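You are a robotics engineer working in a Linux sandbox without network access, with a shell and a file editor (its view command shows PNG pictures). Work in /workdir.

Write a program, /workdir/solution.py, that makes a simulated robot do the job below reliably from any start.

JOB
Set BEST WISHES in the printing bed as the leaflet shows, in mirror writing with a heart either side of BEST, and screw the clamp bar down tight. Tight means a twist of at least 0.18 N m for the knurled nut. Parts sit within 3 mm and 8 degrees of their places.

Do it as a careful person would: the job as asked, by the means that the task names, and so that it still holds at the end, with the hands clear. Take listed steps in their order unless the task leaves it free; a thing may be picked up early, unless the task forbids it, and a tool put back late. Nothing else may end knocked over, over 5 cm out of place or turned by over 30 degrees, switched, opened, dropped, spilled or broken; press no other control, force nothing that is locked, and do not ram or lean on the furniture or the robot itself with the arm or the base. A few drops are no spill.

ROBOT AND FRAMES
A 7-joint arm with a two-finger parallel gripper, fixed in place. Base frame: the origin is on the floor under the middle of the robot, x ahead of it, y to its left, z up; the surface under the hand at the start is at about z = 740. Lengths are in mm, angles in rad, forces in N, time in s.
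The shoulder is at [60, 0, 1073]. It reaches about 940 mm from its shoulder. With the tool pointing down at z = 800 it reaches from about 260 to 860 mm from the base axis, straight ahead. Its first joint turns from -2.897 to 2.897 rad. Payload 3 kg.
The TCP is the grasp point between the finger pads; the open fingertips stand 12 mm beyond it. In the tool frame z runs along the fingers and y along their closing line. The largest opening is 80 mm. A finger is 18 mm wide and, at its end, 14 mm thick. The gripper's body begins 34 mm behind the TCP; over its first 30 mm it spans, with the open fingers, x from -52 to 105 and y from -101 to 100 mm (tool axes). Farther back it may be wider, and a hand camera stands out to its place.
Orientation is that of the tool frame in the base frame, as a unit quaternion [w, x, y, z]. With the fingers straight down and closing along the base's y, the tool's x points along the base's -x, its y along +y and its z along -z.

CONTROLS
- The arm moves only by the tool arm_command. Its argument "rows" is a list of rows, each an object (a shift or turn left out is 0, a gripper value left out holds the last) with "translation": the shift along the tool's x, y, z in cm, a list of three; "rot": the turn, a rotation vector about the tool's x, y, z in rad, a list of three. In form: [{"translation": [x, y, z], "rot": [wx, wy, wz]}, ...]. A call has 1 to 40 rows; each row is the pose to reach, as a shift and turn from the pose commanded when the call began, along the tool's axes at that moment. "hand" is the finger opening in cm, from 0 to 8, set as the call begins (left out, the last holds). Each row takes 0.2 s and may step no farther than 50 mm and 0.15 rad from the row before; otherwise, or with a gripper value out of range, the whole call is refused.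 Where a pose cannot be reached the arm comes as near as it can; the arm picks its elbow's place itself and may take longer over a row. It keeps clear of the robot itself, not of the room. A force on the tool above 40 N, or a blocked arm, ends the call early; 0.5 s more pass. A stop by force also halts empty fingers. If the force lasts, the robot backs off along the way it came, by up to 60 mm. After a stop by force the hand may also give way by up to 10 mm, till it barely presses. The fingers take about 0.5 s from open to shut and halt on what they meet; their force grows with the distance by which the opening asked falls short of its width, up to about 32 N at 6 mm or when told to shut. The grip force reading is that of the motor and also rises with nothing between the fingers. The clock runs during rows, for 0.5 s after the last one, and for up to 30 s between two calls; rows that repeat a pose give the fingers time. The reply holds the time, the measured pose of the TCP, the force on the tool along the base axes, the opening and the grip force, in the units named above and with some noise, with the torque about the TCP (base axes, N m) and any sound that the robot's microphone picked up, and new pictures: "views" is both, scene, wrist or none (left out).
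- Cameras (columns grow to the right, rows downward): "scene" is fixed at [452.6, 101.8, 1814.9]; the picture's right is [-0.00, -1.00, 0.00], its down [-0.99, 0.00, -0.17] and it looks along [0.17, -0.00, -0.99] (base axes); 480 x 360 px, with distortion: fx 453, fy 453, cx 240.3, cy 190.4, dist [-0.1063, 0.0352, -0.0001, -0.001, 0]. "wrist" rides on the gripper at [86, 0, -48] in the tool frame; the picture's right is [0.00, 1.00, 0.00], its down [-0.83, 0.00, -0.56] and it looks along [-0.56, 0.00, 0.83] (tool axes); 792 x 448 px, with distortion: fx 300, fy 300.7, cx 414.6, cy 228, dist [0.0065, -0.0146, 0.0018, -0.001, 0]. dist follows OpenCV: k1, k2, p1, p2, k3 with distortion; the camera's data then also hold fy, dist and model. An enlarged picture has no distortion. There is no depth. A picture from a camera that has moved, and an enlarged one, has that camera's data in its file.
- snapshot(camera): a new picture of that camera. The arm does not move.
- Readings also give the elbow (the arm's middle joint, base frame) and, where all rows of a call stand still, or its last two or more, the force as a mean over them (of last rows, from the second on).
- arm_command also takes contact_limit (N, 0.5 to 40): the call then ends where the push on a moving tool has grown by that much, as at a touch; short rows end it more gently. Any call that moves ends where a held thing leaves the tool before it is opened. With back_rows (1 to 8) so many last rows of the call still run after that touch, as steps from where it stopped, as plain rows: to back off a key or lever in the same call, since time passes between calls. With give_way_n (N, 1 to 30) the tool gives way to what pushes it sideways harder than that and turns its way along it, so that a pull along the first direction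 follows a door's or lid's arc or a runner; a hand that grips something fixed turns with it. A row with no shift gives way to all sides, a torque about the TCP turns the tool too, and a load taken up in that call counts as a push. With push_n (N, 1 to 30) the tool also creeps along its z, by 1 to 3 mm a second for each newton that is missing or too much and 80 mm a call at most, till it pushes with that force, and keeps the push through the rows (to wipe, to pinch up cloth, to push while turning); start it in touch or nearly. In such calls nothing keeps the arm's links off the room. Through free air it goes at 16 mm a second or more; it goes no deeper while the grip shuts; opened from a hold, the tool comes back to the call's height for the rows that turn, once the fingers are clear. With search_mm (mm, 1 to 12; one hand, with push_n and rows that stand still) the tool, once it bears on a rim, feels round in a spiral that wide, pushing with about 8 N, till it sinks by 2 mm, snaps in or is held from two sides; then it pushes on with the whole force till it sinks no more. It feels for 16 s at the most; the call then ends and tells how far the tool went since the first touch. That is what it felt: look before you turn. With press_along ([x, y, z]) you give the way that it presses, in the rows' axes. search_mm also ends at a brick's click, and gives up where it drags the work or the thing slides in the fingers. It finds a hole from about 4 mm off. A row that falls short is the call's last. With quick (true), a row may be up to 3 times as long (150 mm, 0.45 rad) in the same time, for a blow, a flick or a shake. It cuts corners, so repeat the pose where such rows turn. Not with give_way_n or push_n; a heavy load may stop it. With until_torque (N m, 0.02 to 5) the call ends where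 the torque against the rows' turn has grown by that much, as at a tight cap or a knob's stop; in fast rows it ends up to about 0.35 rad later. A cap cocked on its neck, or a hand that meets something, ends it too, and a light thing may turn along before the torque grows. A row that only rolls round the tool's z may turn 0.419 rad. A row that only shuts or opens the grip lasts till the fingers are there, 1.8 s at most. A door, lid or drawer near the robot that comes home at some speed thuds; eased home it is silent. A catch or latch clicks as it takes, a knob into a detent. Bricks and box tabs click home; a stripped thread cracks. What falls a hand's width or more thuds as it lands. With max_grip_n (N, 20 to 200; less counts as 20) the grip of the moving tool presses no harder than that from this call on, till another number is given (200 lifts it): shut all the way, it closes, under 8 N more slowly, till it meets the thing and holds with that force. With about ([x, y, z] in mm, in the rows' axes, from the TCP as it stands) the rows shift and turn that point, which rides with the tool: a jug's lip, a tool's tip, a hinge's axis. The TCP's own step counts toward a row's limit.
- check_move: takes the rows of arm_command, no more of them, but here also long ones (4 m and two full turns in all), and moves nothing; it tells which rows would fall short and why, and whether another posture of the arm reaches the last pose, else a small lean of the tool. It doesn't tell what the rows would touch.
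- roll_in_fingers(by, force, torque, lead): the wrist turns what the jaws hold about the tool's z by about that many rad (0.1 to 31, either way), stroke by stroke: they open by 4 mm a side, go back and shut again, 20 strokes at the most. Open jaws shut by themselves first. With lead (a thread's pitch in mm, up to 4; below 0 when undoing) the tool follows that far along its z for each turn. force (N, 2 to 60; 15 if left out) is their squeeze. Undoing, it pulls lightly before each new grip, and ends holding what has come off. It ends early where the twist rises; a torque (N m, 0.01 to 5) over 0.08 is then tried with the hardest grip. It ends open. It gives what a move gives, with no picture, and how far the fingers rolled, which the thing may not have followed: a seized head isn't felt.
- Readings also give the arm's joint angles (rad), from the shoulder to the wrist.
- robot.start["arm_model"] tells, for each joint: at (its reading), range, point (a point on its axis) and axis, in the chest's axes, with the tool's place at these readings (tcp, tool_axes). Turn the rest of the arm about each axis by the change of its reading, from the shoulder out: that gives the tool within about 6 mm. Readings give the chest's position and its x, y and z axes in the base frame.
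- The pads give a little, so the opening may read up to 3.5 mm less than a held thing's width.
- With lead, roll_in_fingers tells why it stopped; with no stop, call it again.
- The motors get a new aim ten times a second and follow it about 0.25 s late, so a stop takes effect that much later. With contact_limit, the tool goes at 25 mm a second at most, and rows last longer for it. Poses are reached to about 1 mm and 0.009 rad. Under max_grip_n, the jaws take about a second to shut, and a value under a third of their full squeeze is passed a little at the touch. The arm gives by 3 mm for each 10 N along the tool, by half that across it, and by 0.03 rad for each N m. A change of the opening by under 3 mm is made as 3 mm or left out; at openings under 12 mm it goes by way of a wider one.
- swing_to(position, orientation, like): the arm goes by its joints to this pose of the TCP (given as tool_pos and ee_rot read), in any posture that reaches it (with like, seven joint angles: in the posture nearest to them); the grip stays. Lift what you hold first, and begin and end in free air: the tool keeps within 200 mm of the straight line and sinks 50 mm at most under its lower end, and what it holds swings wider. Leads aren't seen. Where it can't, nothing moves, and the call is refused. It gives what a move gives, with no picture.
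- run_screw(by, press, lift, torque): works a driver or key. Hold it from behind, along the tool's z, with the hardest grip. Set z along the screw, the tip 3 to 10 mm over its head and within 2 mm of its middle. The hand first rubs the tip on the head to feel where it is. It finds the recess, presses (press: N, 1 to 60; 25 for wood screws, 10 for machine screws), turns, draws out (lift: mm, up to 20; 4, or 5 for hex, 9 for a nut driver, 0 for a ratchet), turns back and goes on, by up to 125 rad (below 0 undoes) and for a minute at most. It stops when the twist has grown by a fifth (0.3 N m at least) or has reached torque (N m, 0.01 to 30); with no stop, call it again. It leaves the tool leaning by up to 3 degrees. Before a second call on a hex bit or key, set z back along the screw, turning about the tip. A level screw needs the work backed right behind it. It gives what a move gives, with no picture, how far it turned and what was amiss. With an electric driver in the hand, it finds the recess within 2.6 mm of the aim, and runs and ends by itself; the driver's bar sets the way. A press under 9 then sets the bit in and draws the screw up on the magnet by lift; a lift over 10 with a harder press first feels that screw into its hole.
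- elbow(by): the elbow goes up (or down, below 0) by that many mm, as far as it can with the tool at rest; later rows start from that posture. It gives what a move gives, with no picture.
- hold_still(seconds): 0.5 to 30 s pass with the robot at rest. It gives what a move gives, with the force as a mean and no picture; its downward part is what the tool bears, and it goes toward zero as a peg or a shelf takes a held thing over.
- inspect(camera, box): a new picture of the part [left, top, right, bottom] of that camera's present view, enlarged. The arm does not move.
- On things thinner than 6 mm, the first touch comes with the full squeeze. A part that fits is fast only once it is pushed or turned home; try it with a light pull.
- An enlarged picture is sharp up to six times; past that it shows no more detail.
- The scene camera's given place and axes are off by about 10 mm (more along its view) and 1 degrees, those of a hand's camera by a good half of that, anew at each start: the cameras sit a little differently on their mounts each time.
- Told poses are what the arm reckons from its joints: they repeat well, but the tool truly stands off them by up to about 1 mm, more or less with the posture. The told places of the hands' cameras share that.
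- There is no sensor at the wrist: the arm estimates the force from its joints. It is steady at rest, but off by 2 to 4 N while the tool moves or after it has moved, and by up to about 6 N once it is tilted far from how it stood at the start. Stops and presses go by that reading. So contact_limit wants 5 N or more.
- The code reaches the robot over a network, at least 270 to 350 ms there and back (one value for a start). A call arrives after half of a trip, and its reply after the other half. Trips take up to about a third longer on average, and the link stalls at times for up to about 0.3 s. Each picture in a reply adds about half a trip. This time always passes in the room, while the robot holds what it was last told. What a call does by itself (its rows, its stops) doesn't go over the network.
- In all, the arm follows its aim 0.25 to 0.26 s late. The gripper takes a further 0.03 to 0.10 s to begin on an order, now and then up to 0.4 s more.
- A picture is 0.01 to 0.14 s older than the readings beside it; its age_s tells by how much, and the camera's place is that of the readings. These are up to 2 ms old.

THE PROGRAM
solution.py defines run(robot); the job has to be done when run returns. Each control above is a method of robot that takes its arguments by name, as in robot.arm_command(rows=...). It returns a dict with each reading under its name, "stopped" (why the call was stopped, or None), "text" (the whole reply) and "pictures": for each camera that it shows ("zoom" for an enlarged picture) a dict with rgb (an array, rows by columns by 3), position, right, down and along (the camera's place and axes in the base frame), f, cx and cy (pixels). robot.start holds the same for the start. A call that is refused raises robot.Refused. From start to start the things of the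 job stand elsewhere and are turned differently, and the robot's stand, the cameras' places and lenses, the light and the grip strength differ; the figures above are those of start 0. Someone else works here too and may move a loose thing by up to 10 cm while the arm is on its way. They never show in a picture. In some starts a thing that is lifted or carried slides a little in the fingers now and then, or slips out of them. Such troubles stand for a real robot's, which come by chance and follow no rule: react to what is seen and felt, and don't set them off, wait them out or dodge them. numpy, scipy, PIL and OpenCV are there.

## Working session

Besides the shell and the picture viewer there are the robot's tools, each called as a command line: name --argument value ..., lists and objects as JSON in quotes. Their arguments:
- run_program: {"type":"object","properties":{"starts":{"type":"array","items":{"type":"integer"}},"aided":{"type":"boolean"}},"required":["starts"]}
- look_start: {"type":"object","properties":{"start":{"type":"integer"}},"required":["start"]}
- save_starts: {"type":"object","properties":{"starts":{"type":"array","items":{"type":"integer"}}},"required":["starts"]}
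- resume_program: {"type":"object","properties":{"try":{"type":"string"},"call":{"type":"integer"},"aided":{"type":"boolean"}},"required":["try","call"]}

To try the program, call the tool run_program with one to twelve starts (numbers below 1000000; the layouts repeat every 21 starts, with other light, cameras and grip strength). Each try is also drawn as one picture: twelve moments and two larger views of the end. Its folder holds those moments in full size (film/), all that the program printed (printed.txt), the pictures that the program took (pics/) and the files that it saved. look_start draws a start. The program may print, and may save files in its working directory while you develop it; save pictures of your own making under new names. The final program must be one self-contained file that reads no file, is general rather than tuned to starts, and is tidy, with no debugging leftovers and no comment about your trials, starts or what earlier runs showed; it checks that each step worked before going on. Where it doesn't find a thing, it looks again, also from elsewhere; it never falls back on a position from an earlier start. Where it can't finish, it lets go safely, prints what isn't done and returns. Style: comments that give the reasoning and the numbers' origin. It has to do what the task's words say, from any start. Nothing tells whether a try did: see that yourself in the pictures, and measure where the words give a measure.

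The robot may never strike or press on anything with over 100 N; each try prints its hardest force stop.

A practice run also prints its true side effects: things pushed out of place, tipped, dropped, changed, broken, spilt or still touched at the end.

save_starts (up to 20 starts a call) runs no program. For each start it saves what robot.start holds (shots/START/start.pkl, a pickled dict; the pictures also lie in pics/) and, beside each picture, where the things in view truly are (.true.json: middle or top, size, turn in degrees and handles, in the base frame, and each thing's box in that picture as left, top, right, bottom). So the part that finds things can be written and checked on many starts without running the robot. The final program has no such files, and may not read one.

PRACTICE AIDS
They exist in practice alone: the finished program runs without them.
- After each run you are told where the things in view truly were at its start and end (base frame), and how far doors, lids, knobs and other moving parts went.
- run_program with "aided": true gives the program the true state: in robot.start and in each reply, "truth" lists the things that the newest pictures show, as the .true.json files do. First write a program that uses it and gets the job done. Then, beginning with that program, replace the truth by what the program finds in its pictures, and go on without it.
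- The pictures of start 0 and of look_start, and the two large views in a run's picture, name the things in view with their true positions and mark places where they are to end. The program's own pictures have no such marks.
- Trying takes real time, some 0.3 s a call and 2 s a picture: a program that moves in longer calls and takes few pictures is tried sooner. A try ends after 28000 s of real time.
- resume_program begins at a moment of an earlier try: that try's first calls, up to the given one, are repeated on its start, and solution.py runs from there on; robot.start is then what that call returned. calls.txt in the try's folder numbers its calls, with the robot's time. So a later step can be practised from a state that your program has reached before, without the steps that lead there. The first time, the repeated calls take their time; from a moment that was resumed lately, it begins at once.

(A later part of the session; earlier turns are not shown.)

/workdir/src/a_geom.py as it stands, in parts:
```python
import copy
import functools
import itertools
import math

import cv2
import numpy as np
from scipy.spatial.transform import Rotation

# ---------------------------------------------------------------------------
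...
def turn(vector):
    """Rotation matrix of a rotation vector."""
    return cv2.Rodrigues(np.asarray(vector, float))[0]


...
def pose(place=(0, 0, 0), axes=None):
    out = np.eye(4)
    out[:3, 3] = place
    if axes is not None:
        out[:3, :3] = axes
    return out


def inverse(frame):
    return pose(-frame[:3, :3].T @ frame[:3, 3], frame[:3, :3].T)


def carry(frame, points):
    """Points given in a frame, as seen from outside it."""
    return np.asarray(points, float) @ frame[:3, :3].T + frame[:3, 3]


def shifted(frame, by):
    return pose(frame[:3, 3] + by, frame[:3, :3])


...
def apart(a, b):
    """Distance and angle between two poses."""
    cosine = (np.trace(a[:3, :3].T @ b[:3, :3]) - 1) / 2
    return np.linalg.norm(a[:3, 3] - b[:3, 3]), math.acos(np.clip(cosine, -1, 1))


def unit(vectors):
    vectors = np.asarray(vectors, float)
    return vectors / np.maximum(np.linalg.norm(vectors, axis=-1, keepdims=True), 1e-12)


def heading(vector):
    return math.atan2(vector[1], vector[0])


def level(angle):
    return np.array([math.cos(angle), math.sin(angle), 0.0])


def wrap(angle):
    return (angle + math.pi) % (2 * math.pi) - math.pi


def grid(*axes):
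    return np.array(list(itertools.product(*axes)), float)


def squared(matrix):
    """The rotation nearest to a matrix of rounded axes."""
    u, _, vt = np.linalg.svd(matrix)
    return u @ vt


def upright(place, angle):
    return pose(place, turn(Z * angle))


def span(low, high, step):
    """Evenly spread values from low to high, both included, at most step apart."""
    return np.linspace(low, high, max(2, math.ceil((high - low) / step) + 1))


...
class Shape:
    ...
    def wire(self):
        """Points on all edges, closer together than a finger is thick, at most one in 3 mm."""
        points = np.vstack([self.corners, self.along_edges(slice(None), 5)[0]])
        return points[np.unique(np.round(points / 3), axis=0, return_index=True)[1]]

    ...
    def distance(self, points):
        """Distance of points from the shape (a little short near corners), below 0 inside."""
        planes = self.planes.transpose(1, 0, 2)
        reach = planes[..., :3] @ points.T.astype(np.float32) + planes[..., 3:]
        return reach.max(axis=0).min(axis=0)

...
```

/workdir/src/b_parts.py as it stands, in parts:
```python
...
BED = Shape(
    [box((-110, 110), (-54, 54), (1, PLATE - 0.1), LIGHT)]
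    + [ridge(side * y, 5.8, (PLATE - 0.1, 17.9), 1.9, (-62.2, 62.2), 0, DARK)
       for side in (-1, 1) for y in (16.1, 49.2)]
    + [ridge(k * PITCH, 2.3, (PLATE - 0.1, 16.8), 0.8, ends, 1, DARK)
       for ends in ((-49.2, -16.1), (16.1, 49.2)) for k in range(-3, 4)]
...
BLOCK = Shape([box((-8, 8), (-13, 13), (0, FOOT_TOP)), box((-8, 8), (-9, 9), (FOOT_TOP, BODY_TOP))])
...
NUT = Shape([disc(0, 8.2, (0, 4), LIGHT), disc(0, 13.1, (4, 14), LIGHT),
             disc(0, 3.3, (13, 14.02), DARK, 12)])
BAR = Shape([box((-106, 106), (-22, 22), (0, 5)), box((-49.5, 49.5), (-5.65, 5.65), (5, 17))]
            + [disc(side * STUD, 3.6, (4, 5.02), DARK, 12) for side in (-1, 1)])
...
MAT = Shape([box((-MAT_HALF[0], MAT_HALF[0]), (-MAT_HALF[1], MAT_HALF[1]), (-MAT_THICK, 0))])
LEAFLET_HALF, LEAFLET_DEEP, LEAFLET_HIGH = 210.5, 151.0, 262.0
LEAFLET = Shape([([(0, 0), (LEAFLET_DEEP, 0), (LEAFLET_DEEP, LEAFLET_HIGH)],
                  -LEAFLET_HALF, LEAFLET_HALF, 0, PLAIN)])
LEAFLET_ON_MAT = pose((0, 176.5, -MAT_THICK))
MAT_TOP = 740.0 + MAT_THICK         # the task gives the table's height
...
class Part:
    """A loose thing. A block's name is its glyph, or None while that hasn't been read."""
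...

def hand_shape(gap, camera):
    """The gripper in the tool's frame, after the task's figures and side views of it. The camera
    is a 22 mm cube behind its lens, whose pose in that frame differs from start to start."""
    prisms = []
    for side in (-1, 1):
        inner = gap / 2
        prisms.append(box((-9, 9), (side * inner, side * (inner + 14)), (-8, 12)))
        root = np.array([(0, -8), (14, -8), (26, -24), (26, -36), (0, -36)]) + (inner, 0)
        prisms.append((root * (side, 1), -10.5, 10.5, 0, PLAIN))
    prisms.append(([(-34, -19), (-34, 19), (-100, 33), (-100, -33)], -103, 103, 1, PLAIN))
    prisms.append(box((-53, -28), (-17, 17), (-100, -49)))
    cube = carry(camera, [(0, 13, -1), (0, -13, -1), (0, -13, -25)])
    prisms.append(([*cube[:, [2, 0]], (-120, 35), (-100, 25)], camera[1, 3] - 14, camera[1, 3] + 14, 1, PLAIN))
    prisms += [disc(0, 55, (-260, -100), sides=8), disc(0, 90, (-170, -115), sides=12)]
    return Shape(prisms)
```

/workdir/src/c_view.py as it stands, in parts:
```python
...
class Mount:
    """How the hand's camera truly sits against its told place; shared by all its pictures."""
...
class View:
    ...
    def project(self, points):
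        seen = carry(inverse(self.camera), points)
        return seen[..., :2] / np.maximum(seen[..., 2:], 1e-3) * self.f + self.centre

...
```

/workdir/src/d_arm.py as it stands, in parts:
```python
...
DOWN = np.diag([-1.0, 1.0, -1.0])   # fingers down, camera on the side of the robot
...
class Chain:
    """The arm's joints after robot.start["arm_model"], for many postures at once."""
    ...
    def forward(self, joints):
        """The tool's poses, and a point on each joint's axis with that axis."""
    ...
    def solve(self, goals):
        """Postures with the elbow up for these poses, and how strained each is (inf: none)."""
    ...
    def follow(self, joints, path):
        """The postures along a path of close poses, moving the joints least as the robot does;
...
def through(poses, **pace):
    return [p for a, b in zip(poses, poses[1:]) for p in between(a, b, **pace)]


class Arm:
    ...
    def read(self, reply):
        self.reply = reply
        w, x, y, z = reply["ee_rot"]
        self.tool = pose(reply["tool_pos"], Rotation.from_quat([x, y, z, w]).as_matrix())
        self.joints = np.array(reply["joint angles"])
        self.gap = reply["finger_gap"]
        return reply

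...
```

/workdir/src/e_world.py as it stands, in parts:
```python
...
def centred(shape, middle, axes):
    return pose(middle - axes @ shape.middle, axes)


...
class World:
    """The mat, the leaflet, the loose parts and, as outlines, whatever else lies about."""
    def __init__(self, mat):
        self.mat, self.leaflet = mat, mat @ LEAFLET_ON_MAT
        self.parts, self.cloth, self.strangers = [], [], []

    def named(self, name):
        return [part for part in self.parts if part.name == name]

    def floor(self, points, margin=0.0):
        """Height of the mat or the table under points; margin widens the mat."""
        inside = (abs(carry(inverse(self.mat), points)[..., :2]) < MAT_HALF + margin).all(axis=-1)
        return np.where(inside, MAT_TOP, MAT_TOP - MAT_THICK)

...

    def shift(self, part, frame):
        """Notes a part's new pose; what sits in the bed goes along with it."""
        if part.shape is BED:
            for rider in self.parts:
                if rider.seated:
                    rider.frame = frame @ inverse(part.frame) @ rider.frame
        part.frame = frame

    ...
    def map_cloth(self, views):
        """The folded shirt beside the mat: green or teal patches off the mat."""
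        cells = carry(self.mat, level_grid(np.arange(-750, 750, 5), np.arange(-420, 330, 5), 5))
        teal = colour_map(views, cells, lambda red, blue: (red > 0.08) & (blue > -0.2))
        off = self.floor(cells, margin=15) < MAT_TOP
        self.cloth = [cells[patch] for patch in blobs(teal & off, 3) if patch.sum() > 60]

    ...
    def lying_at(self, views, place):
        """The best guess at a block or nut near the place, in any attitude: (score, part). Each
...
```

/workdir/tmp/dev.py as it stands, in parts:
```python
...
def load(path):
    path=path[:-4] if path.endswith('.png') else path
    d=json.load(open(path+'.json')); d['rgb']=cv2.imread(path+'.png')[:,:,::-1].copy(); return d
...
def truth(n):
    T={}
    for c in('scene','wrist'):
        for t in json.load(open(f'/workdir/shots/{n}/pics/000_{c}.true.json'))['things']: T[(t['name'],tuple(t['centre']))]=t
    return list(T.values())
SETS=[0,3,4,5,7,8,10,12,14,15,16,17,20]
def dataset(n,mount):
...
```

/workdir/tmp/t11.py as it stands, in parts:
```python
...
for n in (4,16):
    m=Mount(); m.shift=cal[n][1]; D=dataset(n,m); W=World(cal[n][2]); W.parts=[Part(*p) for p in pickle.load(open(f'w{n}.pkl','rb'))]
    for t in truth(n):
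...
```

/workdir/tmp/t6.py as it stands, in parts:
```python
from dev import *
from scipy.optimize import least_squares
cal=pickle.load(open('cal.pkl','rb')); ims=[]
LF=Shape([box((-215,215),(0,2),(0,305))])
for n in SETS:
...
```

View /workdir/start0/pics/000_scene.png

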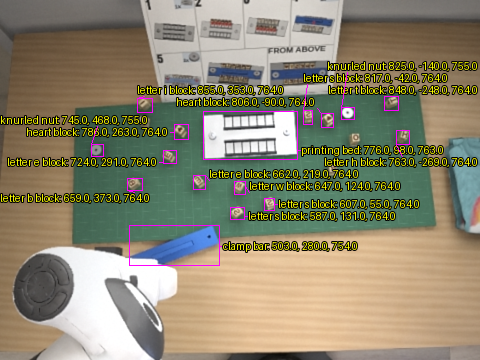

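```bash
cd /workdir && ls runs/009_start0 runs/009_start0/pics | head -50; cat runs/009_start0/calls.txt | tail -22 | cut -c1-200; tail -c 2500 runs/009_start0/printed.txt; f=$(ls runs/012_start0/pics/*zoom*.json | head -1); cat $f; cat build.sh 2>/dev/null
```

```text
runs/009_start0:
calls.txt
film
film.png
pics
printed.txt
solution.py

runs/009_start0/pics:
000_scene.json
000_scene.png
000_wrist.json
000_wrist.png
020_wrist.json
020_wrist.png
022_zoom.json
022_zoom.png
023_wrist.json
023_wrist.png
024_zoom.json
024_zoom.png
025_wrist.json
025_wrist.png
027_zoom.json
027_zoom.png
028_wrist.json
028_wrist.png
029_zoom.json
029_zoom.png
033_wrist.json
033_wrist.png
034_zoom.json
034_zoom.png
035_zoom.json
035_zoom.png
036_wrist.json
036_wrist.png
037_zoom.json
037_zoom.png
040_wrist.json
040_wrist.png
041_zoom.json
041_zoom.png
048_wrist.json
048_wrist.png
052_wrist.json
052_wrist.png
053_zoom.json
053_zoom.png
054_zoom.json
50 70.5 s arm_command
51 72.4 s arm_command
52 74.0 s arm_command
53 75.5 s arm_command
54 77.5 s arm_command
55 78.7 s arm_command
56 80.0 s arm_command
57 80.6 s inspect
58 82.8 s arm_command
59 83.3 s inspect
60 143.9 s roll_in_fingers
61 144.2 s snapshot
62 144.7 s inspect
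63 204.1 s roll_in_fingers
64 204.5 s snapshot
65 205.0 s inspect
66 239.3 s roll_in_fingers
67 239.7 s snapshot
68 240.2 s inspect
69 268.9 s roll_in_fingers
70 269.3 s snapshot
71 269.8 s inspect
3, -0.3, -0.1] gap 24.6 q [0.307, 0.937, -0.375, 1.44, 0.407, 0.841, -0.021]
clock: 82.8
tool_pos: [778.0, 8.7, 791.8]
ee_rot: [0.0, 0.09, 0.996, -0.001]
force: [-2.3, -0.3, -0.1]
moment: [0.07, -0.23, -0.14]
finger_gap: 24.6
gripper_force: 32.0
joint angles: [0.307, 0.937, -0.375, 1.44, 0.407, 0.841, -0.021]
elbow: [355.0, 62.0, 1198.0]
joints allow a turn about the tool's z of: [2.269, -4.189]
chest position: [0.1, -0.2, 1073.1]
chest axes: [[1.0, 0.0, 0.0], [0.0, 1.0, 0.0], [0.0, 0.0, 1.0]]
stopped in row 6: the force on the tool changed by as much as was asked; the commanded pose now lies on the row's line, as far along as the tool got
clock: 143.9
tool_pos: [778.4, 8.9, 787.9]
ee_rot: [0.002, 0.869, 0.495, -0.001]
force: [-1.5, -1.5, 1.1]
mean force: [-1.49, -1.51, 1.15]
moment: [0.2, 0.02, -0.2]
finger_gap: 38.9
gripper_force: 0.0
joint angles: [0.351, 0.963, -0.435, 1.429, 0.471, 0.853, 1.876]
elbow: [356.0, 71.0, 1191.9]
chest position: [0.1, -0.2, 1073.1]
chest axes: [[1.0, 0.0, 0.0], [0.0, 1.0, 0.0], [0.0, 0.0, 1.0]]
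fingers rolled: 17.628
strokes: 7
clock: 204.1
tool_pos: [777.4, 8.3, 783.9]
ee_rot: [-0.005, 0.873, 0.489, -0.001]
force: [-1.0, -0.1, -1.1]
mean force: [-1.04, 0.08, -1.28]
moment: [0.14, -0.04, -0.27]
finger_gap: 38.9
gripper_force: 0.1
joint angles: [0.305, 0.956, -0.377, 1.428, 0.426, 0.845, 1.908]
elbow: [357.0, 62.1, 1193.1]
chest position: [0.1, -0.2, 1073.1]
chest axes: [[1.0, 0.0, 0.0], [0.0, 1.0, 0.0], [0.0, 0.0, 1.0]]
fingers rolled: 15.708
strokes: 6
clock: 239.3
tool_pos: [777.3, 7.5, 783.3]
ee_rot: [-0.001, -0.395, 0.919, 0.003]
force: [-1.6, 0.8, -1.1]
mean force: [-1.56, 0.91, -0.94]
moment: [-0.1, -0.17, -0.12]
finger_gap: 38.9
gripper_force: 0.0
joint angles: [-0.113, 0.915, 0.154, 1.443, -0.162, 0.801, -0.716]
elbow: [360.1, -22.0, 1200.9]
chest position: [0.1, -0.2, 1073.1]
chest axes: [[1.0, 0.0, 0.0], [0.0, 1.0, 0.0], [0.0, 0.0, 1.0]]
fingers rolled: 4.102
strokes: 4
stopped: the twist at the wrist rose to the torque asked for
clock: 268.9
tool_pos: [777.3, 8.1, 782.8]
ee_rot: [-0.002, -0.371, 0.929, 0.0]
force: [-1.4, -0.8, 1.4]
mean force: [-1.48, -0.85, 1.48]
moment: [0.17, -0.21, -0.19]
finger_gap: 39.2
gripper_force: 0.2
joint angles: [-0.099, 0.915, 0.14, 1.445, -0.155, 0.798, -0.665]
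elbow: [359.8, -18.9, 1200.8]
chest position: [0.1, -0.2, 1073.1]
chest axes: [[1.0, 0.0, 0.0], [0.0, 1.0, 0.0], [0.0, 0.0, 1.0]]
fingers rolled: 4.241
strokes: 4
stopped: the twist at the wrist rose to the torque asked for
{"position": [494.5, 70.0, 1180.1], "right": [-0.0495, 0.9987, 0.0018], "down": [0.8251, 0.0399, 0.5636], "along": [0.5628, 0.0293, -0.8261], "f": 631.4, "cx": 382.1, "cy": -16.4, "age_s": 0.023}
```

```bash
cd /workdir
python - <<'EOF'
import re
p='src/a_geom.py'; s=open(p).read()
s=s.replace("import copy\nimport functools\nimport itertools\nimport math\n","import collections\nimport copy\nimport functools\nimport heapq\nimport itertools\nimport math\n")
s=s.replace("from scipy.spatial.transform import Rotation\n","from scipy.optimize import least_squares\nfrom scipy.spatial.transform import Rotation\n")
open(p,'w').write(s)
EOF
cat > src/f_plan.py <<'EOF'


# ---------------------------------------------------------------------------
# Planning: how to grip a part, where to set it down, and the way there.
# ---------------------------------------------------------------------------

MOST_LEAN = 1.1     # rad from upright; beyond it the hand's body meets the table
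HOVER = 42.0        # this far above its seat, a block is 10 mm over the seated ones

# hold is the tool's pose in the part's frame; opening is the gap at which the fingers come and
# go; a part can be set in the bed only with a final grip.
Grip = collections.namedtuple("Grip", "hold width opening cost final")
Target = collections.namedtuple("Target", "frame cost rest")    # let go at frame, it ends at rest


def grips_across(closing, anchor, width, cost, depths, final, asides=(0,), spare=9.0):
    """Grips that close along an axis through the anchor, from all round that axis. The TCP stays
    depth short of the anchor and so much aside of it; short and straight is best."""
    first = X if abs(closing[2]) > 0.5 else -Z
    for side, step, depth, aside in itertools.product((1, -1), range(48), depths, asides):
        along = turn(closing * step * math.pi / 24) @ first
        axes = np.c_[np.cross(side * closing, along), side * closing, along]
        yield Grip(pose(anchor - depth * along + aside * axes[:, 0], axes), width, width + spare,
                   cost + 0.05 * depth + 0.08 * abs(aside), final(step, depth))


@functools.cache
def grips_of(shape):
    """The grips in which only the pads touch the part."""
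    if shape is BLOCK:      # in the bed, only the printed sides of a block lie free
        kinds = ((Y, 21.5, 18, 0), (X, 21.5, 16, 0.3), (Y, 5, 26, 1.2), (Z, 16, 32, 1.5))
        grips = [grip for axis, height, width, cost in kinds
                 for grip in grips_across(axis, Z * height, width, cost, (3.5, 7, 10, 13),
                                          lambda *_: cost == 0, (-4, 0, 4))]
    elif shape is NUT:      # it is screwed about the tool's z, so that has to be its axis
        grips = [grip for k in range(12)
                 for grip in grips_across(level(k * math.pi / 12), Z * 9, 26.2, 0, (5.5, 8.5, 11),
                                          lambda step, depth: step == 0 and depth < 6)]
    else:                   # between the rows, the fingers can open by 2.3 mm a side
        grips = list(grips_across(Y, Z * 12, 11.3, 0, (6.2, 8, 10), lambda *_: True, spare=4.7))
    hand = functools.cache(lambda gap: hand_shape(gap, NOMINAL_CAMERA))
    return [grip for grip in grips
            if hand(grip.width + 5).distance(carry(inverse(grip.hold), shape.wire)).min() > 2.4]


def leans(tools):
    return np.arccos(np.clip(-tools[..., 2, 2], -1, 1))


def above(tool, height=HOVER):
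    """The pose from which the tool comes down: as upright a way as runs along the pads."""
    return shifted(tool, height * unit(Z - tool[2, 1] * tool[:3, 1]))


class Planner:
    """Judges poses and ways of the hand against what is known of the table."""

    def __init__(self, chain, world, camera):
        self.chain, self.world = chain, world
        self.hand = functools.cache(lambda gap: hand_shape(gap, camera))

    def gauge(self, *but):
        """A function that tells how much room the hand has at a pose, in mm, leaving some parts
        out. A load is given as points in the tool's frame."""
        world, points = self.world, self.world.obstacles(*but)
        broad = [(part.solid, inverse(part.frame)) for part in world.parts
                 if part.shape in (BED, BAR) and part not in but]

        def room(tool, gap, load=np.zeros((0, 3))):
            hand = self.hand(round(gap))
            corners = carry(tool, hand.corners)
            # The floor's height is sure, so 1 mm over it is worth 3 mm beside anything else.
            rooms = [3 * (corners[:, 2] - world.floor(corners)).min() - 3]
            if rooms[0] > 0:
                near = carry(inverse(tool), points)
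                near = near[(abs(near[:, :2]) < 135).all(axis=1) & (near[:, 2] < 40)]
                rooms += [hand.distance(near).min(initial=30),
                          world.from_walls(carry(tool, np.vstack([hand.wire, load])))]
                rooms += [solid.distance(carry(back, corners)).min() for solid, back in broad]
            return min(rooms)

        return room

    def links_clear(self, joints):
        """Whether the forearm and the wrist, as balls of 70 mm radius, keep off the room."""
        points = self.chain.forward(joints)[1]
        balls = np.stack([(points[:, 3] + points[:, 4]) / 2, points[:, 4], points[:, 6]], axis=1)
        return np.array([min(self.world.from_walls(ball), ball[:, 2].min() - MAT_TOP) > 70
                         for ball in balls])

    def efforts(self, room, tools, gaps, least=2.0):
        """A cost for each pose: tight room and joints near their ends add to it; inf: can't be."""
        rooms = np.array([room(tool, gap) for tool, gap in zip(tools, gaps)])
        costs = np.where(rooms < least, np.inf, 0.2 * np.maximum(7 - rooms, 0))
        free = np.isfinite(costs)
        if free.any():
            joints, strains = self.chain.solve(np.asarray(tools)[free])
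            costs[free] += np.where(self.links_clear(joints), strains, np.inf)
        return costs

    def moves(self, part, source, grips, targets):
        """Yields (grip, target) for taking the part from source (None: it is in the hand) to each
        of the targets that it can get to, the easiest first. Pairs are tested only as they come up."""
        if not grips or not targets:
            return
        room, holds = self.gauge(part), np.array([grip.hold for grip in grips])
        gaps = np.array([grip.opening for grip in grips])
        ends = np.array([target.frame for target in targets])[None] @ holds[:, None]
        costs = np.where(leans(ends) < MOST_LEAN, 1.5 * leans(ends) ** 2, np.inf)
        costs += np.add.outer([grip.cost for grip in grips], [target.cost for target in targets])
        if source is not None:
            starts = source @ holds
            likely = np.isfinite(costs).any(axis=1) & (leans(starts) < MOST_LEAN)
            costs[~likely] = np.inf
            costs[likely] += (1.5 * leans(starts[likely]) ** 2
                              + self.efforts(room, starts[likely], gaps[likely]))[:, None]
            costs -= 0.03 * np.einsum("gab,gtab->gt", starts[:, :3, :3], ends[..., :3, :3])  # turn little
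        order = np.argsort(costs, axis=None)[:min(np.isfinite(costs).sum(), 4000)]
        ready, done = [], set()
        for first in range(0, len(order) + 64, 64):
            chunk = np.unravel_index(order[first:first + 64], costs.shape)
            while ready and ready[0][0] <= costs[chunk].min(initial=np.inf):
                _, g, t = heapq.heappop(ready)
                if t not in done:
                    done.add(t)
                    yield grips[g], targets[t]
            totals = costs[chunk] + self.efforts(room, ends[chunk], gaps[chunk[0]], least=0.8)
            for entry in zip(totals, *chunk):
                if np.isfinite(entry[0]):
                    heapq.heappush(ready, entry)

    def free_spots(self, part):
        """Up to three places on the mat with room round them, handy for the arm, with costs."""
        world = self.world
        spots = carry(world.mat, grid(span(-390, 390, 20), span(-135, 135, 20), [0]))
        points = world.obstacles(part)
        points = points[points[:, 2] > MAT_TOP + 1][::4]
        room = np.linalg.norm(spots[:, None, :2] - points[:, :2], axis=2).min(axis=1)
        costs = (np.maximum(80 - room, 0) / 30 + np.linalg.norm(spots - part.middle, axis=1) / 2000
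                 + np.maximum(abs(np.linalg.norm(spots[:, :2], axis=1) - 580) - 90, 0) / 100)
        for _ in range(3):
            best = costs.argmin()
            yield spots[best], costs[best]
            costs[np.linalg.norm(spots - spots[best], axis=1) < 90] = np.inf

    def stops(self, part, standing):
        """Targets on the mat at which the part can be let go and gripped anew. A block rights
        itself from up to 0.5 rad (its half width over the height of its centre of mass)."""
        rests = [np.eye(3)] if standing else [turn(Y * side * math.pi / 2) for side in (1, -1)]
        tilts = [0 * X] + ([0.2 * X, -0.2 * X, 0.2 * Y, -0.2 * Y] if standing and part.shape is BLOCK else [])
        points, targets = self.world.obstacles(part), []

        def set_down(spot, axes):
            frame = centred(part.shape, spot, axes)
            return shifted(frame, Z * (MAT_TOP - carry(frame, part.shape.corners)[:, 2].min()))

        for spot, cost in self.free_spots(part):
            near = points[(points[:, 2] > MAT_TOP + 1) & (np.linalg.norm(points - spot, axis=1) < 140)]
            for axes, k in itertools.product(rests, range(12)):
                axes = turn(Z * k * math.pi / 6) @ axes
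                rest = set_down(spot, axes)
                if part.solid.distance(carry(inverse(rest), near)).min(initial=99) > 12:
                    targets += [Target(set_down(spot, axes @ turn(tilt)), cost + 3 * np.linalg.norm(tilt), rest)
                                for tilt in tilts]
        return targets

    def first_move(self, part, source, goals, stops=2):
        """The first (grip, target) toward the goals, or None: straight there, or else by a stop
        on the mat where the part stands, or else by one more where it lies on its side."""
        grips = grips_of(part.shape)
        for move in self.moves(part, source, [grip for grip in grips if grip.final], goals):
            return move
        for count in range(stops):
            moves = self.moves(part, source, grips, self.stops(part, standing=count == 0))
            for grip, target in itertools.islice(moves, 8):
                if self.first_move(part, target.rest, goals, count):
                    return grip, target
        return None

    def route(self, start, joints, goal, gap, load=None):
        """Poses a row apart from start to goal, over all that lies about; or None. The tool turns
        as it would if the joints went straight to their ends, which keeps them in range. Its place
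        goes straight, or on a bow toward the robot where reach or the leaflet ask for that."""
        ends, strains = self.chain.solve([goal])
        if not np.isfinite(strains[0]):
            return None
        part, hold = load or (None, None)
        held = carry(inverse(hold), part.solid.corners) if load else np.zeros((0, 3))
        room, body = self.gauge(part), np.vstack([self.hand(round(gap)).corners, held])
        least = min(10, room(start, gap, held) - 1, room(goal, gap, held) - 1)
        safe = self.world.obstacles(part)[:, 2].max() + 10
        count = 3 + int(max(abs(ends[0] - joints).max() / 0.12, apart(start, goal)[0] / 40))
        tools = self.chain.forward(np.linspace(joints, ends[0], count))[0]
        tools[0], tools[-1] = start, goal
        for bow, lift in sorted(itertools.product((0, 50, 120, 220), (0, 70, 180)), key=sum):
            way = []
            for share, tool in zip(np.linspace(0, 1, count), tools):
                place = start[:3, 3] + share * (goal - start)[:3, 3]
                place -= bow * math.sin(math.pi * share) ** 0.7 * level(heading(place))
                place[2] = max(place[2], safe + lift - (body @ tool[2, :3]).min())
                way.append(pose(place, tool[:3, :3]))
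            path = through([start, *way, goal])
            if all(room(tool, gap, held) > least for tool in path):
                postures = self.chain.follow(joints, path)
                if postures is not None and self.links_clear(postures).all():
                    return path
        return None
EOF
python - <<'EOF'
p='/workdir/src/e_world.py'; s=open(p).read()
s=s.replace('''        self.mat, self.leaflet = mat, mat @ LEAFLET_ON_MAT
        self.parts, self.cloth, self.strangers = [], [], []
''','''        self.mat, self.parts, self.cloth, self.strangers = mat, [], [], []

    @property
    def leaflet(self):
        return self.mat @ LEAFLET_ON_MAT
''')
s=s.replace('''    def shift(self, part, frame):''','''    def obstacles(self, *but):
        """Points on everything that stands on the table. The cloth counts as 40 mm high, and a
        thing that wasn't recognised as a cube that would hold a block."""
        points = [carry(part.frame, part.solid.wire) for part in self.parts if part not in but]
        points += [place + grid(*[(-18, -6, 6, 18)] * 3) for place in self.strangers]
        points += [patch[::3] + Z * 27 for patch in self.cloth]
        return np.vstack([carry(self.mat, MAT.wire[MAT.wire[:, 2] > -1]), *points])

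    def from_walls(self, points):
        """How far the points keep from the leaflet, and from the wall that it leans on, less the
        3 mm by which their place may be off."""
        points = carry(inverse(self.leaflet), points)
        return min(LEAFLET.distance(points).min(), LEAFLET_DEEP - points[:, 1].max()) - 3

    def shift(self, part, frame):''')
open(p,'w').write(s)
p='/workdir/src/b_parts.py'; s=open(p).read()
s=s.replace('''def hand_shape(gap, camera):''','''NOMINAL_CAMERA = pose((86, 0, -48), squared(np.array([(0, 1, 0), (-0.83, 0, -0.56), (-0.56, 0, 0.83)]).T))


def hand_shape(gap, camera):''')
open(p,'w').write(s)
EOF
cat > tmp/p1.py <<'EOF'
from dev import *
cal=pickle.load(open('cal.pkl','rb'))
# gather full worlds (with lying blocks) for planner tests
def tname(t): return t['name'].replace('letter ','').replace(' block','').replace('knurled ','').replace('clamp ','')
out={}
for n in SETS:
    m=Mount(); m.shift=cal[n][1]; D=dataset(n,m); W=World(cal[n][2]); W.parts=[Part(*p) for p in pickle.load(open(f'w{n}.pkl','rb'))]
    W.map_cloth(D['tile'])
    for t in truth(n):
        if 'block' not in t['name'] or not(t['tilt']>0): continue
        c=np.array(t['centre']); W.parts=[p for p in W.parts if np.linalg.norm(p.middle-c)>12]
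        vs=[v for v in D['close'] if np.linalg.norm(v.project(c)-(396,224))<150 and np.linalg.norm(v.eye-c)<240]
        s,q=W.lying_at(vs[:2],c+(5,-6,6)); W.parts.append(q)
    out[n]=(W.mat,[(p.name,p.frame) for p in W.parts],W.cloth,m.shift)
    print(n,[p.name for p in W.parts])
pickle.dump(out,open('worlds.pkl','wb'))
EOF
cd tmp && python p1.py
```

```text
0 ['bed', 'bar', 'R', 'S', 'E', 'S', 'W', 'B', 'E', 'N', 'heart', 'nut', 'S', 'O', 'T', 'H', 'heart', 'nut']
3 ['bed', 'bar', 'R', 'S', 'E', 'S', 'S', 'W', 'W', 'B', 'I', 'nut', 'E', 'N', 'heart', 'heart', 'H', 'O', 'nut', 'T']
4 ['bed', 'bar', 'R', 'H', 'T', 'S', 'E', 'E', 'S', 'heart', 'nut', 'B', 'I', 'N', 'heart', 'O', 'O', 'S', 'nut', 'W']
5 ['bed', 'bar', 'R', 'S', 'T', 'nut', 'E', 'S', 'B', 'heart', 'nut', 'E', 'N', 'I', 'heart', 'O', 'H']
7 ['bed', 'bar', 'S', 'R', 'T', 'S', 'B', 'E', 'E', 'I', 'heart', 'nut', 'S', 'H', 'O', 'heart', 'nut']
8 ['bed', 'bar', 'R', 'W', 'T', 'S', 'E', 'nut', 'B', 'N', 'E', 'E', 'I', 'S', 'heart', 'heart', 'O', 'H', 'nut', 'S']
10 ['bed', 'bar', 'S', 'R', 'H', 'E', 'S', 'heart', 'I', 'B', 'E', 'N', 'nut', 'S', 'heart', 'O', 'T', 'nut', 'W']
12 ['bed', 'bar', 'R', 'S', 'nut', 'E', 'S', 'heart', 'S', 'B', 'nut', 'E', 'N', 'I', 'heart', 'O', 'H', 'T', 'W']
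14 ['bed', 'bar', 'W', 'R', 'T', 'S', 'S', 'E', 'S', 'B', 'E', 'N', 'I', 'nut', 'heart', 'heart', 'O', 'H', 'nut']
15 ['bed', 'bar', 'R', 'W', 'nut', 'S', 'heart', 'heart', 'B', 'E', 'I', 'N', 'nut', 'E', 'S', 'O', 'H', 'T', 'S']
16 ['bed', 'bar', 'R', 'S', 'heart', 'E', 'heart', 'S', 'I', 'B', 'N', 'E', 'nut', 'S', 'O', 'T', 'H', 'nut', 'W']
17 ['bed', 'bar', 'W', 'R', 'T', 'S', 'heart', 'B', 'N', 'E', 'E', 'I', 'nut', 'S', 'O', 'heart', 'H', 'heart', 'nut', 'S']
20 ['bed', 'bar', 'R', 'T', 'heart', 'W', 'S', 'B', 'E', 'S', 'E', 'N', 'heart', 'I', 'nut', 'S', 'O', 'nut', None]
```

```bash
cd /workdir/tmp && python t8.py 2>&1 | cut -c1-220 && python p1.py
```

```text
== 0 bar 0.66 [ 0.08 -0.4  -1.21] tilt 7 6 cloth [688]
  good 16 min score 0.45 edges 0.51 max err 0.030 min ratio 1.78 maxd 2.0 left [[855.0, 358.0], [856.0, 349.0]] 4s
== 3 bar 0.63 [0.02 0.14 0.14] tilt 7 6 cloth [668]
   nut 0.20 [] [ 851. -106.  747.] t 22 [  5.   3. -12.] 0
  good 16 min score 0.48 edges 0.54 max err 0.027 min ratio 1.84 maxd 2.0 left [[833.0, -100.0], [849.0, -107.0]] 3s
== 4 bar 0.64 [ 0.28 -0.1   0.04] tilt 2 0 cloth [669]
   nut 0.25 [] [466. 119. 747.] w 90 [-4. -1. -1.] 0
  good 16 min score 0.50 edges 0.52 max err 0.021 min ratio 2.55 maxd 2.1 left [[455.0, 116.0], [485.0, 122.0]] 3s
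== 5 bar 0.69 [-1.43  0.12  0.66] tilt 0 0 cloth [729]
  good 15 min score 0.40 edges 0.48 max err 0.040 min ratio 1.65 maxd 2.5 left [[585.0, 278.0], [438.0, 444.0], [589.0, 297.0], [579.0, 282.0], [428.0, 419.0], [589.0, 283.0]] 3s
== 7 bar 0.72 [-0.05 -0.43 -0.12] tilt 10 10 cloth [661]
  good 17 min score 0.40 edges 0.46 max err 0.028 min ratio 2.12 maxd 1.9 left [] 4s
== 8 bar 0.72 [ 0.51 -0.58 -2.39] tilt 4 4 cloth [643]
   nut 0.23 [] [440. -83. 747.] s 90 [-7. -1. -1.] 0
  good 16 min score 0.43 edges 0.53 max err 0.033 min ratio 1.47 maxd 1.6 left [[432.0, -72.0], [432.0, -89.0]] 4s
== 10 bar 0.63 [-0.15 -0.29 -0.18] tilt 1 0 cloth [666]
   nut 0.25 [] [480.  -3. 747.] w 22 [  6.   2. -12.] 0
  good 16 min score 0.50 edges 0.54 max err 0.024 min ratio 2.56 maxd 2.7 left [[463.0, 0.0], [462.0, -17.0], [473.0, -5.0], [691.0, 214.0]] 3s
== 12 bar 0.68 [ 0.83 -1.08  0.07] tilt 0 0 cloth [651]
   nut 0.21 [] [ 503. -129.  747.] w 90 [-5. -2. -1.] 0
  good 16 min score 0.46 edges 0.52 max err 0.030 min ratio 2.01 maxd 1.9 left [[499.0, -110.0], [494.0, -132.0], [522.0, -123.0], [759.0, 177.0]] 3s
== 14 bar 0.67 [ 1.23 -0.73 -1.15] tilt 15 16 cloth [690]
  good 17 min score 0.50 edges 0.54 max err 0.024 min ratio 2.69 maxd 1.6 left [] 3s
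== 15 bar 0.66 [-0.33 -1.54  0.3 ] tilt 10 10 cloth [635]
   nut 0.26 [] [ 537. -138.  747.] s 23 [  3.   5. -12.] 0
   nut 0.33 [] [797.  73. 755.] printing bed 0 [ 29. -28.  -8.] 0
  good 16 min score 0.43 edges 0.52 max err 0.031 min ratio 1.58 maxd 2.2 left [[531.0, -146.0], [532.0, -145.0], [803.0, 87.0]] 3s
== 16 bar 0.69 [ 0.1  -0.54  0.16] tilt 4 4 cloth [631]
   nut 0.07 [] [483. 470. 755.] i 0 [-168.   66.   -9.] 0
   nut 0.22 [] [476. 161. 747.] w 24 [  4.   3. -12.] 0
  good 16 min score 0.41 edges 0.49 max err 0.029 min ratio 1.82 maxd 2.4 left [[459.0, 170.0], [481.0, 471.0], [466.0, 156.0], [486.0, 150.0], [470.0, 159.0], [488.0, 471.0]] 3s
== 17 bar 0.75 [0.2  0.39 0.7 ] tilt 0 0 cloth [640]
   nut 0.21 [] [462. 468. 747.] s 90 [-1.  6. -1.] 0
  good 16 min score 0.48 edges 0.52 max err 0.034 min ratio 1.48 maxd 2.1 left [[448.0, 467.0], [480.0, 459.0]] 4s
== 20 bar 0.74 [0.99 0.6  0.12] tilt 1 0 cloth [625]
   nut 0.24 [] [ 834. -123.  747.] h 90 [-11.   1.  -1.] 0
   nut 0.20 [] [ 848. -119.  747.] h 90 [ 3.  5. -1.] 0
  good 16 min score 0.48 edges 0.52 max err 0.034 min ratio 2.27 maxd 2.8 left [[837.0, -127.0], [830.0, -131.0], [853.0, -127.0]] 4s
0 ['bed', 'bar', 'R', 'S', 'E', 'S', 'W', 'B', 'E', 'N', 'heart', 'nut', 'S', 'O', 'T', 'H', 'heart', 'nut']
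3 ['bed', 'bar', 'R', 'S', 'E', 'S', 'S', 'W', 'B', 'I', 'nut', 'N', 'E', 'heart', 'heart', 'H', 'O', 'nut', 'T']
4 ['bed', 'bar', 'R', 'T', 'H', 'S', 'E', 'E', 'S', 'heart', 'nut', 'B', 'I', 'N', 'heart', 'O', 'S', 'nut', 'W']
5 ['bed', 'bar', 'R', 'S', 'T', 'nut', 'E', 'S', 'B', 'heart', 'nut', 'E', 'N', 'I', 'heart', 'O', 'H']
7 ['bed', 'bar', 'S', 'W', 'R', 'T', 'S', 'B', 'E', 'E', 'N', 'I', 'heart', 'nut', 'S', 'O', 'H', 'heart', 'nut']
8 ['bed', 'bar', 'R', 'W', 'T', 'S', 'E', 'nut', 'B', 'N', 'E', 'I', 'S', 'heart', 'heart', 'O', 'H', 'nut', 'S']
10 ['bed', 'bar', 'S', 'R', 'H', 'E', 'S', 'heart', 'I', 'B', 'E', 'N', 'nut', 'S', 'heart', 'O', 'T', 'nut', 'W']
12 ['bed', 'bar', 'R', 'S', 'nut', 'E', 'S', 'heart', 'B', 'S', 'nut', 'E', 'N', 'I', 'heart', 'O', 'H', 'T', 'W']
14 ['bed', 'bar', 'W', 'R', 'T', 'S', 'S', 'E', 'S', 'B', 'E', 'N', 'I', 'nut', 'heart', 'heart', 'O', 'H', 'nut']
15 ['bed', 'bar', 'R', 'W', 'nut', 'S', 'heart', 'heart', 'B', 'E', 'I', 'N', 'nut', 'E', 'S', 'O', 'H', 'T', 'S']
16 ['bed', 'bar', 'R', 'S', 'heart', 'E', 'heart', 'S', 'I', 'B', 'N', 'E', 'nut', 'S', 'O', 'T', 'H', 'nut', 'W']
17 ['bed', 'bar', 'W', 'R', 'T', 'S', 'heart', 'B', 'N', 'E', 'E', 'I', 'nut', 'S', 'O', 'H', 'heart', 'nut', 'S']
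20 ['bed', 'bar', 'R', 'T', 'heart', 'W', 'S', 'B', 'E', 'S', 'E', 'N', 'heart', 'I', 'nut', 'S', 'O', 'nut', None]
```

```bash
cd /workdir/tmp && cat > p2.py <<'EOF'
from dev import *
worlds=pickle.load(open('worlds.pkl','rb'))
FAR=("heart","T","S","E","B","heart"); NEAR=("S","E","H","S","I","W")
seats=[(n,pose(((k-2.5)*PITCH,y,PLATE))) for row,y in((FAR,ROW),(NEAR,-ROW)) for k,n in list(enumerate(row))[::-1]]+[('bar',pose((0,0,SPACER_TOP)))]+[('nut',pose((s*STUD,0,STUD_TOP-2))) for s in(1,-1)]
for n in map(int,sys.argv[1:]) if len(sys.argv)>1 else SETS:
    st=pickle.load(open(f'../shots/{n}/start.pkl','rb')); ch=Chain(st)
    mat,parts,cloth,ms=worlds[n]; W=World(mat); W.parts=[Part(*p) for p in parts]; W.cloth=cloth
    for p in W.parts:
        if p.name is None: p.name='H'
    tool=pose(st['tool_pos'],DOWN); w=st['pictures']['wrist']; w0,x0,y0,z0=st['ee_rot']; tool[:3,:3]=Rotation.from_quat([x0,y0,z0,w0]).as_matrix()
    cam=inverse(tool)@pose(w['position'],squared(np.array([w['right'],w['down'],w['along']]).T))@ms
    P=Planner(ch,W,cam); bed=W.parts[0]; t0=time.time(); q=np.array(st['joint angles']); out=[]
    hand=P.hand(40)
    tools=[bed.frame@pose((x,y,z),turn(Z*a)@DOWN) for x,y,z,A in[(-49,ROW,33,(0,np.pi)),(49,ROW,33,(0,np.pi)),(-STUD,0,37,np.arange(12)*np.pi/6),(STUD,0,37,np.arange(12)*np.pi/6)] for a in A]
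    print('==',n,'walls %.0f'%min(W.from_walls(carry(t,hand.wire)) for t in tools),'strain',ch.solve(tools)[1][[0,1,2,3,4,16]])
    def go(goal,gap,load=None):
        global tool,q
        path=P.route(tool,q,goal,gap,load)
        if path is None: out.append('NOROUTE'); q=ch.solve([goal])[0][0]
        else:
            q=ch.follow(q,path)[-1]; q2=ch.solve([goal])[0][0]
            if abs(q[2]-q2[2])>.35: q=q2; out.append('e')
        tool=goal
    for name,f in seats:
        c=[p for p in W.named(name) if not p.seated]
        if not c: continue
        p=c[0]; spins={'H':2,'I':2,'bar':2,'nut':12}.get(name,1)
        goals=[Target(g,0,None) for g in [bed.frame@f@upright((0,0,0),2*np.pi*k/spins) for k in range(spins)]]
        s=name+':'
        for k in range(5):
            mv=P.first_move(p,p.frame,goals)
            if not mv: s+='FAIL'; break
            g,t=mv; a=p.frame@g.hold; b=t.frame@g.hold
            s+='(w%d %d>%d)'%(g.width,np.degrees(leans(a)),np.degrees(leans(b))) if leans(a)>.01 or t.rest is not None else ''
            go(above(a),g.opening); go(above(b),g.width,(p,g.hold))
            p.frame=t.frame if t.rest is None else t.rest
            if t.rest is None: p.seated=True; break
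        if s!=name+':': out.append(s)
    print('  ',' '.join(out),'%.0fs'%(time.time()-t0))
EOF
timeout 550 python p2.py
```

```text
== 0 walls 7 strain [0.07 0.   0.   0.   0.22 0.  ]
   e e e e e T:(w18 15>15) e e e S:(w18 15>15) bar:(w11 7>0) nut:(w26 15>15) 4s
== 3 walls 20 strain [0.33 0.   0.01 0.   0.45 0.  ]
   e B:(w18 7>7) e T:(w16 27>45) e e I:(w18 15>14) e E:(w18 7>7) e bar:(w11 6>0) 4s
== 4 walls 3 strain [0. 0. 0. 0. 0. 0.]
   e heart:(w18 7>7) B:(w18 37>37) e e e heart:(w18 7>7) W:FAIL e I:(w18 30>29) e e e e e bar:(w11 1>0) 4s
== 5 walls 17 strain [ inf  inf  inf  inf 0.08 0.17]
   heart:FAIL B:FAIL E:FAIL S:FAIL T:FAIL heart:FAIL I:FAIL H:(w18 15>15) e e nut:(w26 7>7) 101s
== 7 walls 82 strain [0. 0. 0. 0. 0. 0.]
   heart:(w18 7>7) e e W:(w18 7>7) e e I:(w16 30>30) e e bar:(w11 9>0) nut:(w26 22>22) 4s
== 8 walls 20 strain [0.34 0.   0.03 0.   0.47 0.  ]
   e e e T:(w18 7>7) e I:(w18 22>22) e e E:(w18 7>7) e e S:(w18 0>0)(w18 22>56) bar:(w11 4>0) e 5s
== 10 walls 10 strain [ inf 0.   0.73 0.    inf 0.64]
   heart:(w18 29>29) B:(w18 22>22) e e NOROUTE heart:(w18 22>22) e W:(w18 30>22) e bar:(w11 1>0) e nut:(w26 22>22) e 3s
== 12 walls -12 strain [ inf  inf 0.19 0.19 0.6  0.  ]
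   heart:FAIL B:FAIL E:FAIL S:FAIL T:FAIL heart:FAIL e W:(w18 22>56) e e I:(w18 30>30) H:(w16 15>15) e e 67s
== 14 walls 22 strain [0.03 0.   0.   0.   0.2  0.  ]
   e e e e I:(w18 7>7) H:(w18 7>7) e e e bar:(w11 15>0) e 3s
== 15 walls 20 strain [0.14 0.   0.   0.   0.28 0.  ]
   e e T:(w16 22>22) e e S:(w18 7>7) e e E:(w18 7>7) S:(w18 23>7) bar:(w11 10>0) e nut:(w26 22>22) 4s
== 16 walls 16 strain [0.02 0.   0.   0.   0.19 0.  ]
   e e e e e e e W:(w18 28>14) H:(w18 7>7) e E:(w16 0>0) bar:(w11 3>0) e e nut:(w26 7>7) 5s
== 17 walls 21 strain [0.33 0.   0.02 0.   0.46 0.  ]
   e e B:(w16 30>30)(w18 7>7) e e S:(w18 7>7) e e heart:(w18 7>7) e e e I:(w18 15>15) e e e e S:(w18 52>37) e nut:(w26 30>30) 5s
== 20 walls 9 strain [0.77 0.   0.49 0.   0.91 0.4 ]
   e e e e e e H:FAIL E:(w18 7>7) S:(w16 0>0) bar:(w11 0>0) e e nut:(w26 15>15) e 4s
```

```bash
cd /workdir/tmp && cat > p3.py <<'EOF'
from dev import *
for n in range(21):
    b=[t for t in truth(n) if 'bed' in t['name']][0]; B=upright([*b['centre'][:2],748],math.radians(b['yaw']))
    if B[:2,1]@B[:2,3]<0: B=B@HALF_TURN
    P=carry(B,[(-49,ROW,0),(49,ROW,0),(-STUD,0,0),(STUD,0,0)])
    print(n,b['centre'],b['yaw'],np.linalg.norm(P[:,:2]-(60,0),axis=1).round(),'rel yaw %.0f'%math.degrees(wrap(heading(B[:3,1])-heading(B[:3,3]-(60,0,0)))))
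st=pickle.load(open(f'../shots/0/start.pkl','rb')); ch=Chain(st)
for z in(775,785,800):
  for r in(780,785,790,795,800,805):
    q,s=ch.solve([pose((60+r,0,z),turn(Z*1.57)@DOWN)]); print(z,r,q[0],s)
worlds=pickle.load(open('worlds.pkl','rb'))
for n,nm in((4,'W'),(20,None),(8,'S'),(12,'W'),(17,'S')):
    mat,parts,cloth,ms=worlds[n]; f=parts[-1][1]; p=Part(*parts[-1])
    print(n,parts[-1][0]); print((inverse(mat)@f)[:3]); c=carry(inverse(mat),carry(f,BLOCK.corners)); print(c.min(0),c.max(0))
EOF
python p3.py
```

```text
0 [776.0, 98.0, 763.0] -88.0 [761. 752. 737. 719.] rel yaw -6
1 [701.0, 47.0, 763.0] -89.0 [680. 675. 654. 644.] rel yaw -3
2 [715.0, 100.0, 763.0] -90.0 [704. 690. 682. 655.] rel yaw -9
3 [715.0, 150.0, 763.0] -90.0 [716. 695. 697. 658.] rel yaw -13
4 [726.0, 122.0, 763.0] -79.0 [711. 712. 682. 684.] rel yaw 1
5 [612.0, 541.0, 763.0] -45.0 [807. 808. 777. 779.] rel yaw 1
6 [715.0, 150.0, 763.0] -90.0 [716. 695. 697. 658.] rel yaw -13
7 [628.0, 128.0, 763.0] -65.0 [606. 626. 570. 608.] rel yaw 12
8 [715.0, 150.0, 763.0] -90.0 [716. 695. 697. 658.] rel yaw -13
9 [704.0, 198.0, 763.0] -89.0 [720. 694. 704. 655.] rel yaw -16
10 [711.0, 145.0, 763.0] -112.0 [722. 669. 721. 621.] rel yaw -35
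11 [762.0, 201.0, 763.0] 93.0 [774. 753. 755. 715.] rel yaw -13
12 [802.0, 136.0, 763.0] 89.0 [797. 779. 777. 742.] rel yaw -11
13 [715.0, 116.0, 763.0] -91.0 [708. 690. 688. 654.] rel yaw -11
14 [715.0, 50.0, 763.0] -90.0 [695. 688. 670. 656.] rel yaw -4
15 [768.0, 101.0, 763.0] -88.0 [754. 744. 730. 711.] rel yaw -6
16 [712.0, 51.0, 763.0] -89.0 [691. 686. 665. 655.] rel yaw -3
17 [715.0, 150.0, 763.0] -90.0 [716. 695. 697. 658.] rel yaw -13
18 [760.0, 104.0, 763.0] -90.0 [748. 735. 726. 700.] rel yaw -8
19 [743.0, -6.0, 763.0] -83.0 [711. 723. 677. 700.] rel yaw 8
20 [690.0, 90.0, 763.0] 71.0 [688. 646. 682. 601.] rel yaw -27
775 780 [ 0.    1.18  0.    0.96  0.    1.01 -1.57] [0.24]
775 785 [ 0.    1.21 -0.    0.9   0.    1.03 -1.57] [0.43]
775 790 [ 0.    1.25 -0.    0.83  0.    1.07 -1.57] [0.64]
775 795 [ 0.    1.3  -0.    0.74  0.    1.11 -1.57] [0.9]
775 800 [ 0.    1.34 -0.    0.74  0.    1.15 -1.57] [inf]
775 805 [ 0.    1.37 -0.    0.74  0.    1.18 -1.57] [inf]
785 780 [ 0.    1.16  0.    0.97  0.    1.01 -1.57] [0.2]
785 785 [ 0.    1.19 -0.    0.91  0.    1.04 -1.57] [0.38]
785 790 [ 0.    1.22 -0.    0.85  0.    1.07 -1.57] [0.58]
785 795 [ 0.    1.27 -0.    0.76  0.    1.11 -1.57] [0.83]
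785 800 [ 0.    1.31 -0.    0.74  0.    1.15 -1.57] [inf]
785 805 [ 0.    1.35 -0.    0.74  0.    1.18 -1.57] [inf]
800 780 [ 0.    1.12  0.    0.99  0.    1.03 -1.57] [0.15]
800 785 [ 0.    1.16 -0.    0.93  0.    1.05 -1.57] [0.32]
800 790 [ 0.    1.19 -0.    0.87  0.    1.08 -1.57] [0.52]
800 795 [ 0.    1.23 -0.    0.79  0.    1.12 -1.57] [0.75]
800 800 [ 0.    1.28 -0.    0.74  0.    1.16 -1.57] [inf]
800 805 [ 0.    1.32 -0.    0.74  0.    1.2  -1.57] [inf]
4 W
[[   0.     -0.68    0.73   18.58]
 [   0.01   -0.73   -0.68 -178.66]
 [   1.      0.01    0.     -0.55]]
[   9.68 -205.79   -8.69] [  46.69 -169.07    7.65]
20 None
[[ -0.01  -1.    -0.03 229.11]
 [  0.06  -0.03   1.   196.64]
 [ -1.     0.     0.06  -3.73]]
[215.75 195.77 -11.77] [242.14 227.32   5.99]
8 S
[[  -0.01    1.     -0.05  231.51]
 [   0.     -0.05   -1.   -196.87]
 [  -1.     -0.01    0.     -0.45]]
[ 217.93 -227.27   -8.64] [ 244.6  -196.23    7.74]
12 W
[[   0.     -0.93   -0.36  233.71]
 [  -0.01    0.36   -0.93 -185.88]
 [   1.      0.     -0.01    0.43]]
[ 214.49 -217.17   -7.8 ] [ 245.85 -181.14    8.48]
17 S
[[   0.01   -0.75   -0.66 -301.96]
 [   0.      0.66   -0.75 -183.17]
 [   1.      0.      0.01    1.16]]
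[-328.64 -211.63   -6.89] [-292.16 -174.53    9.43]
```

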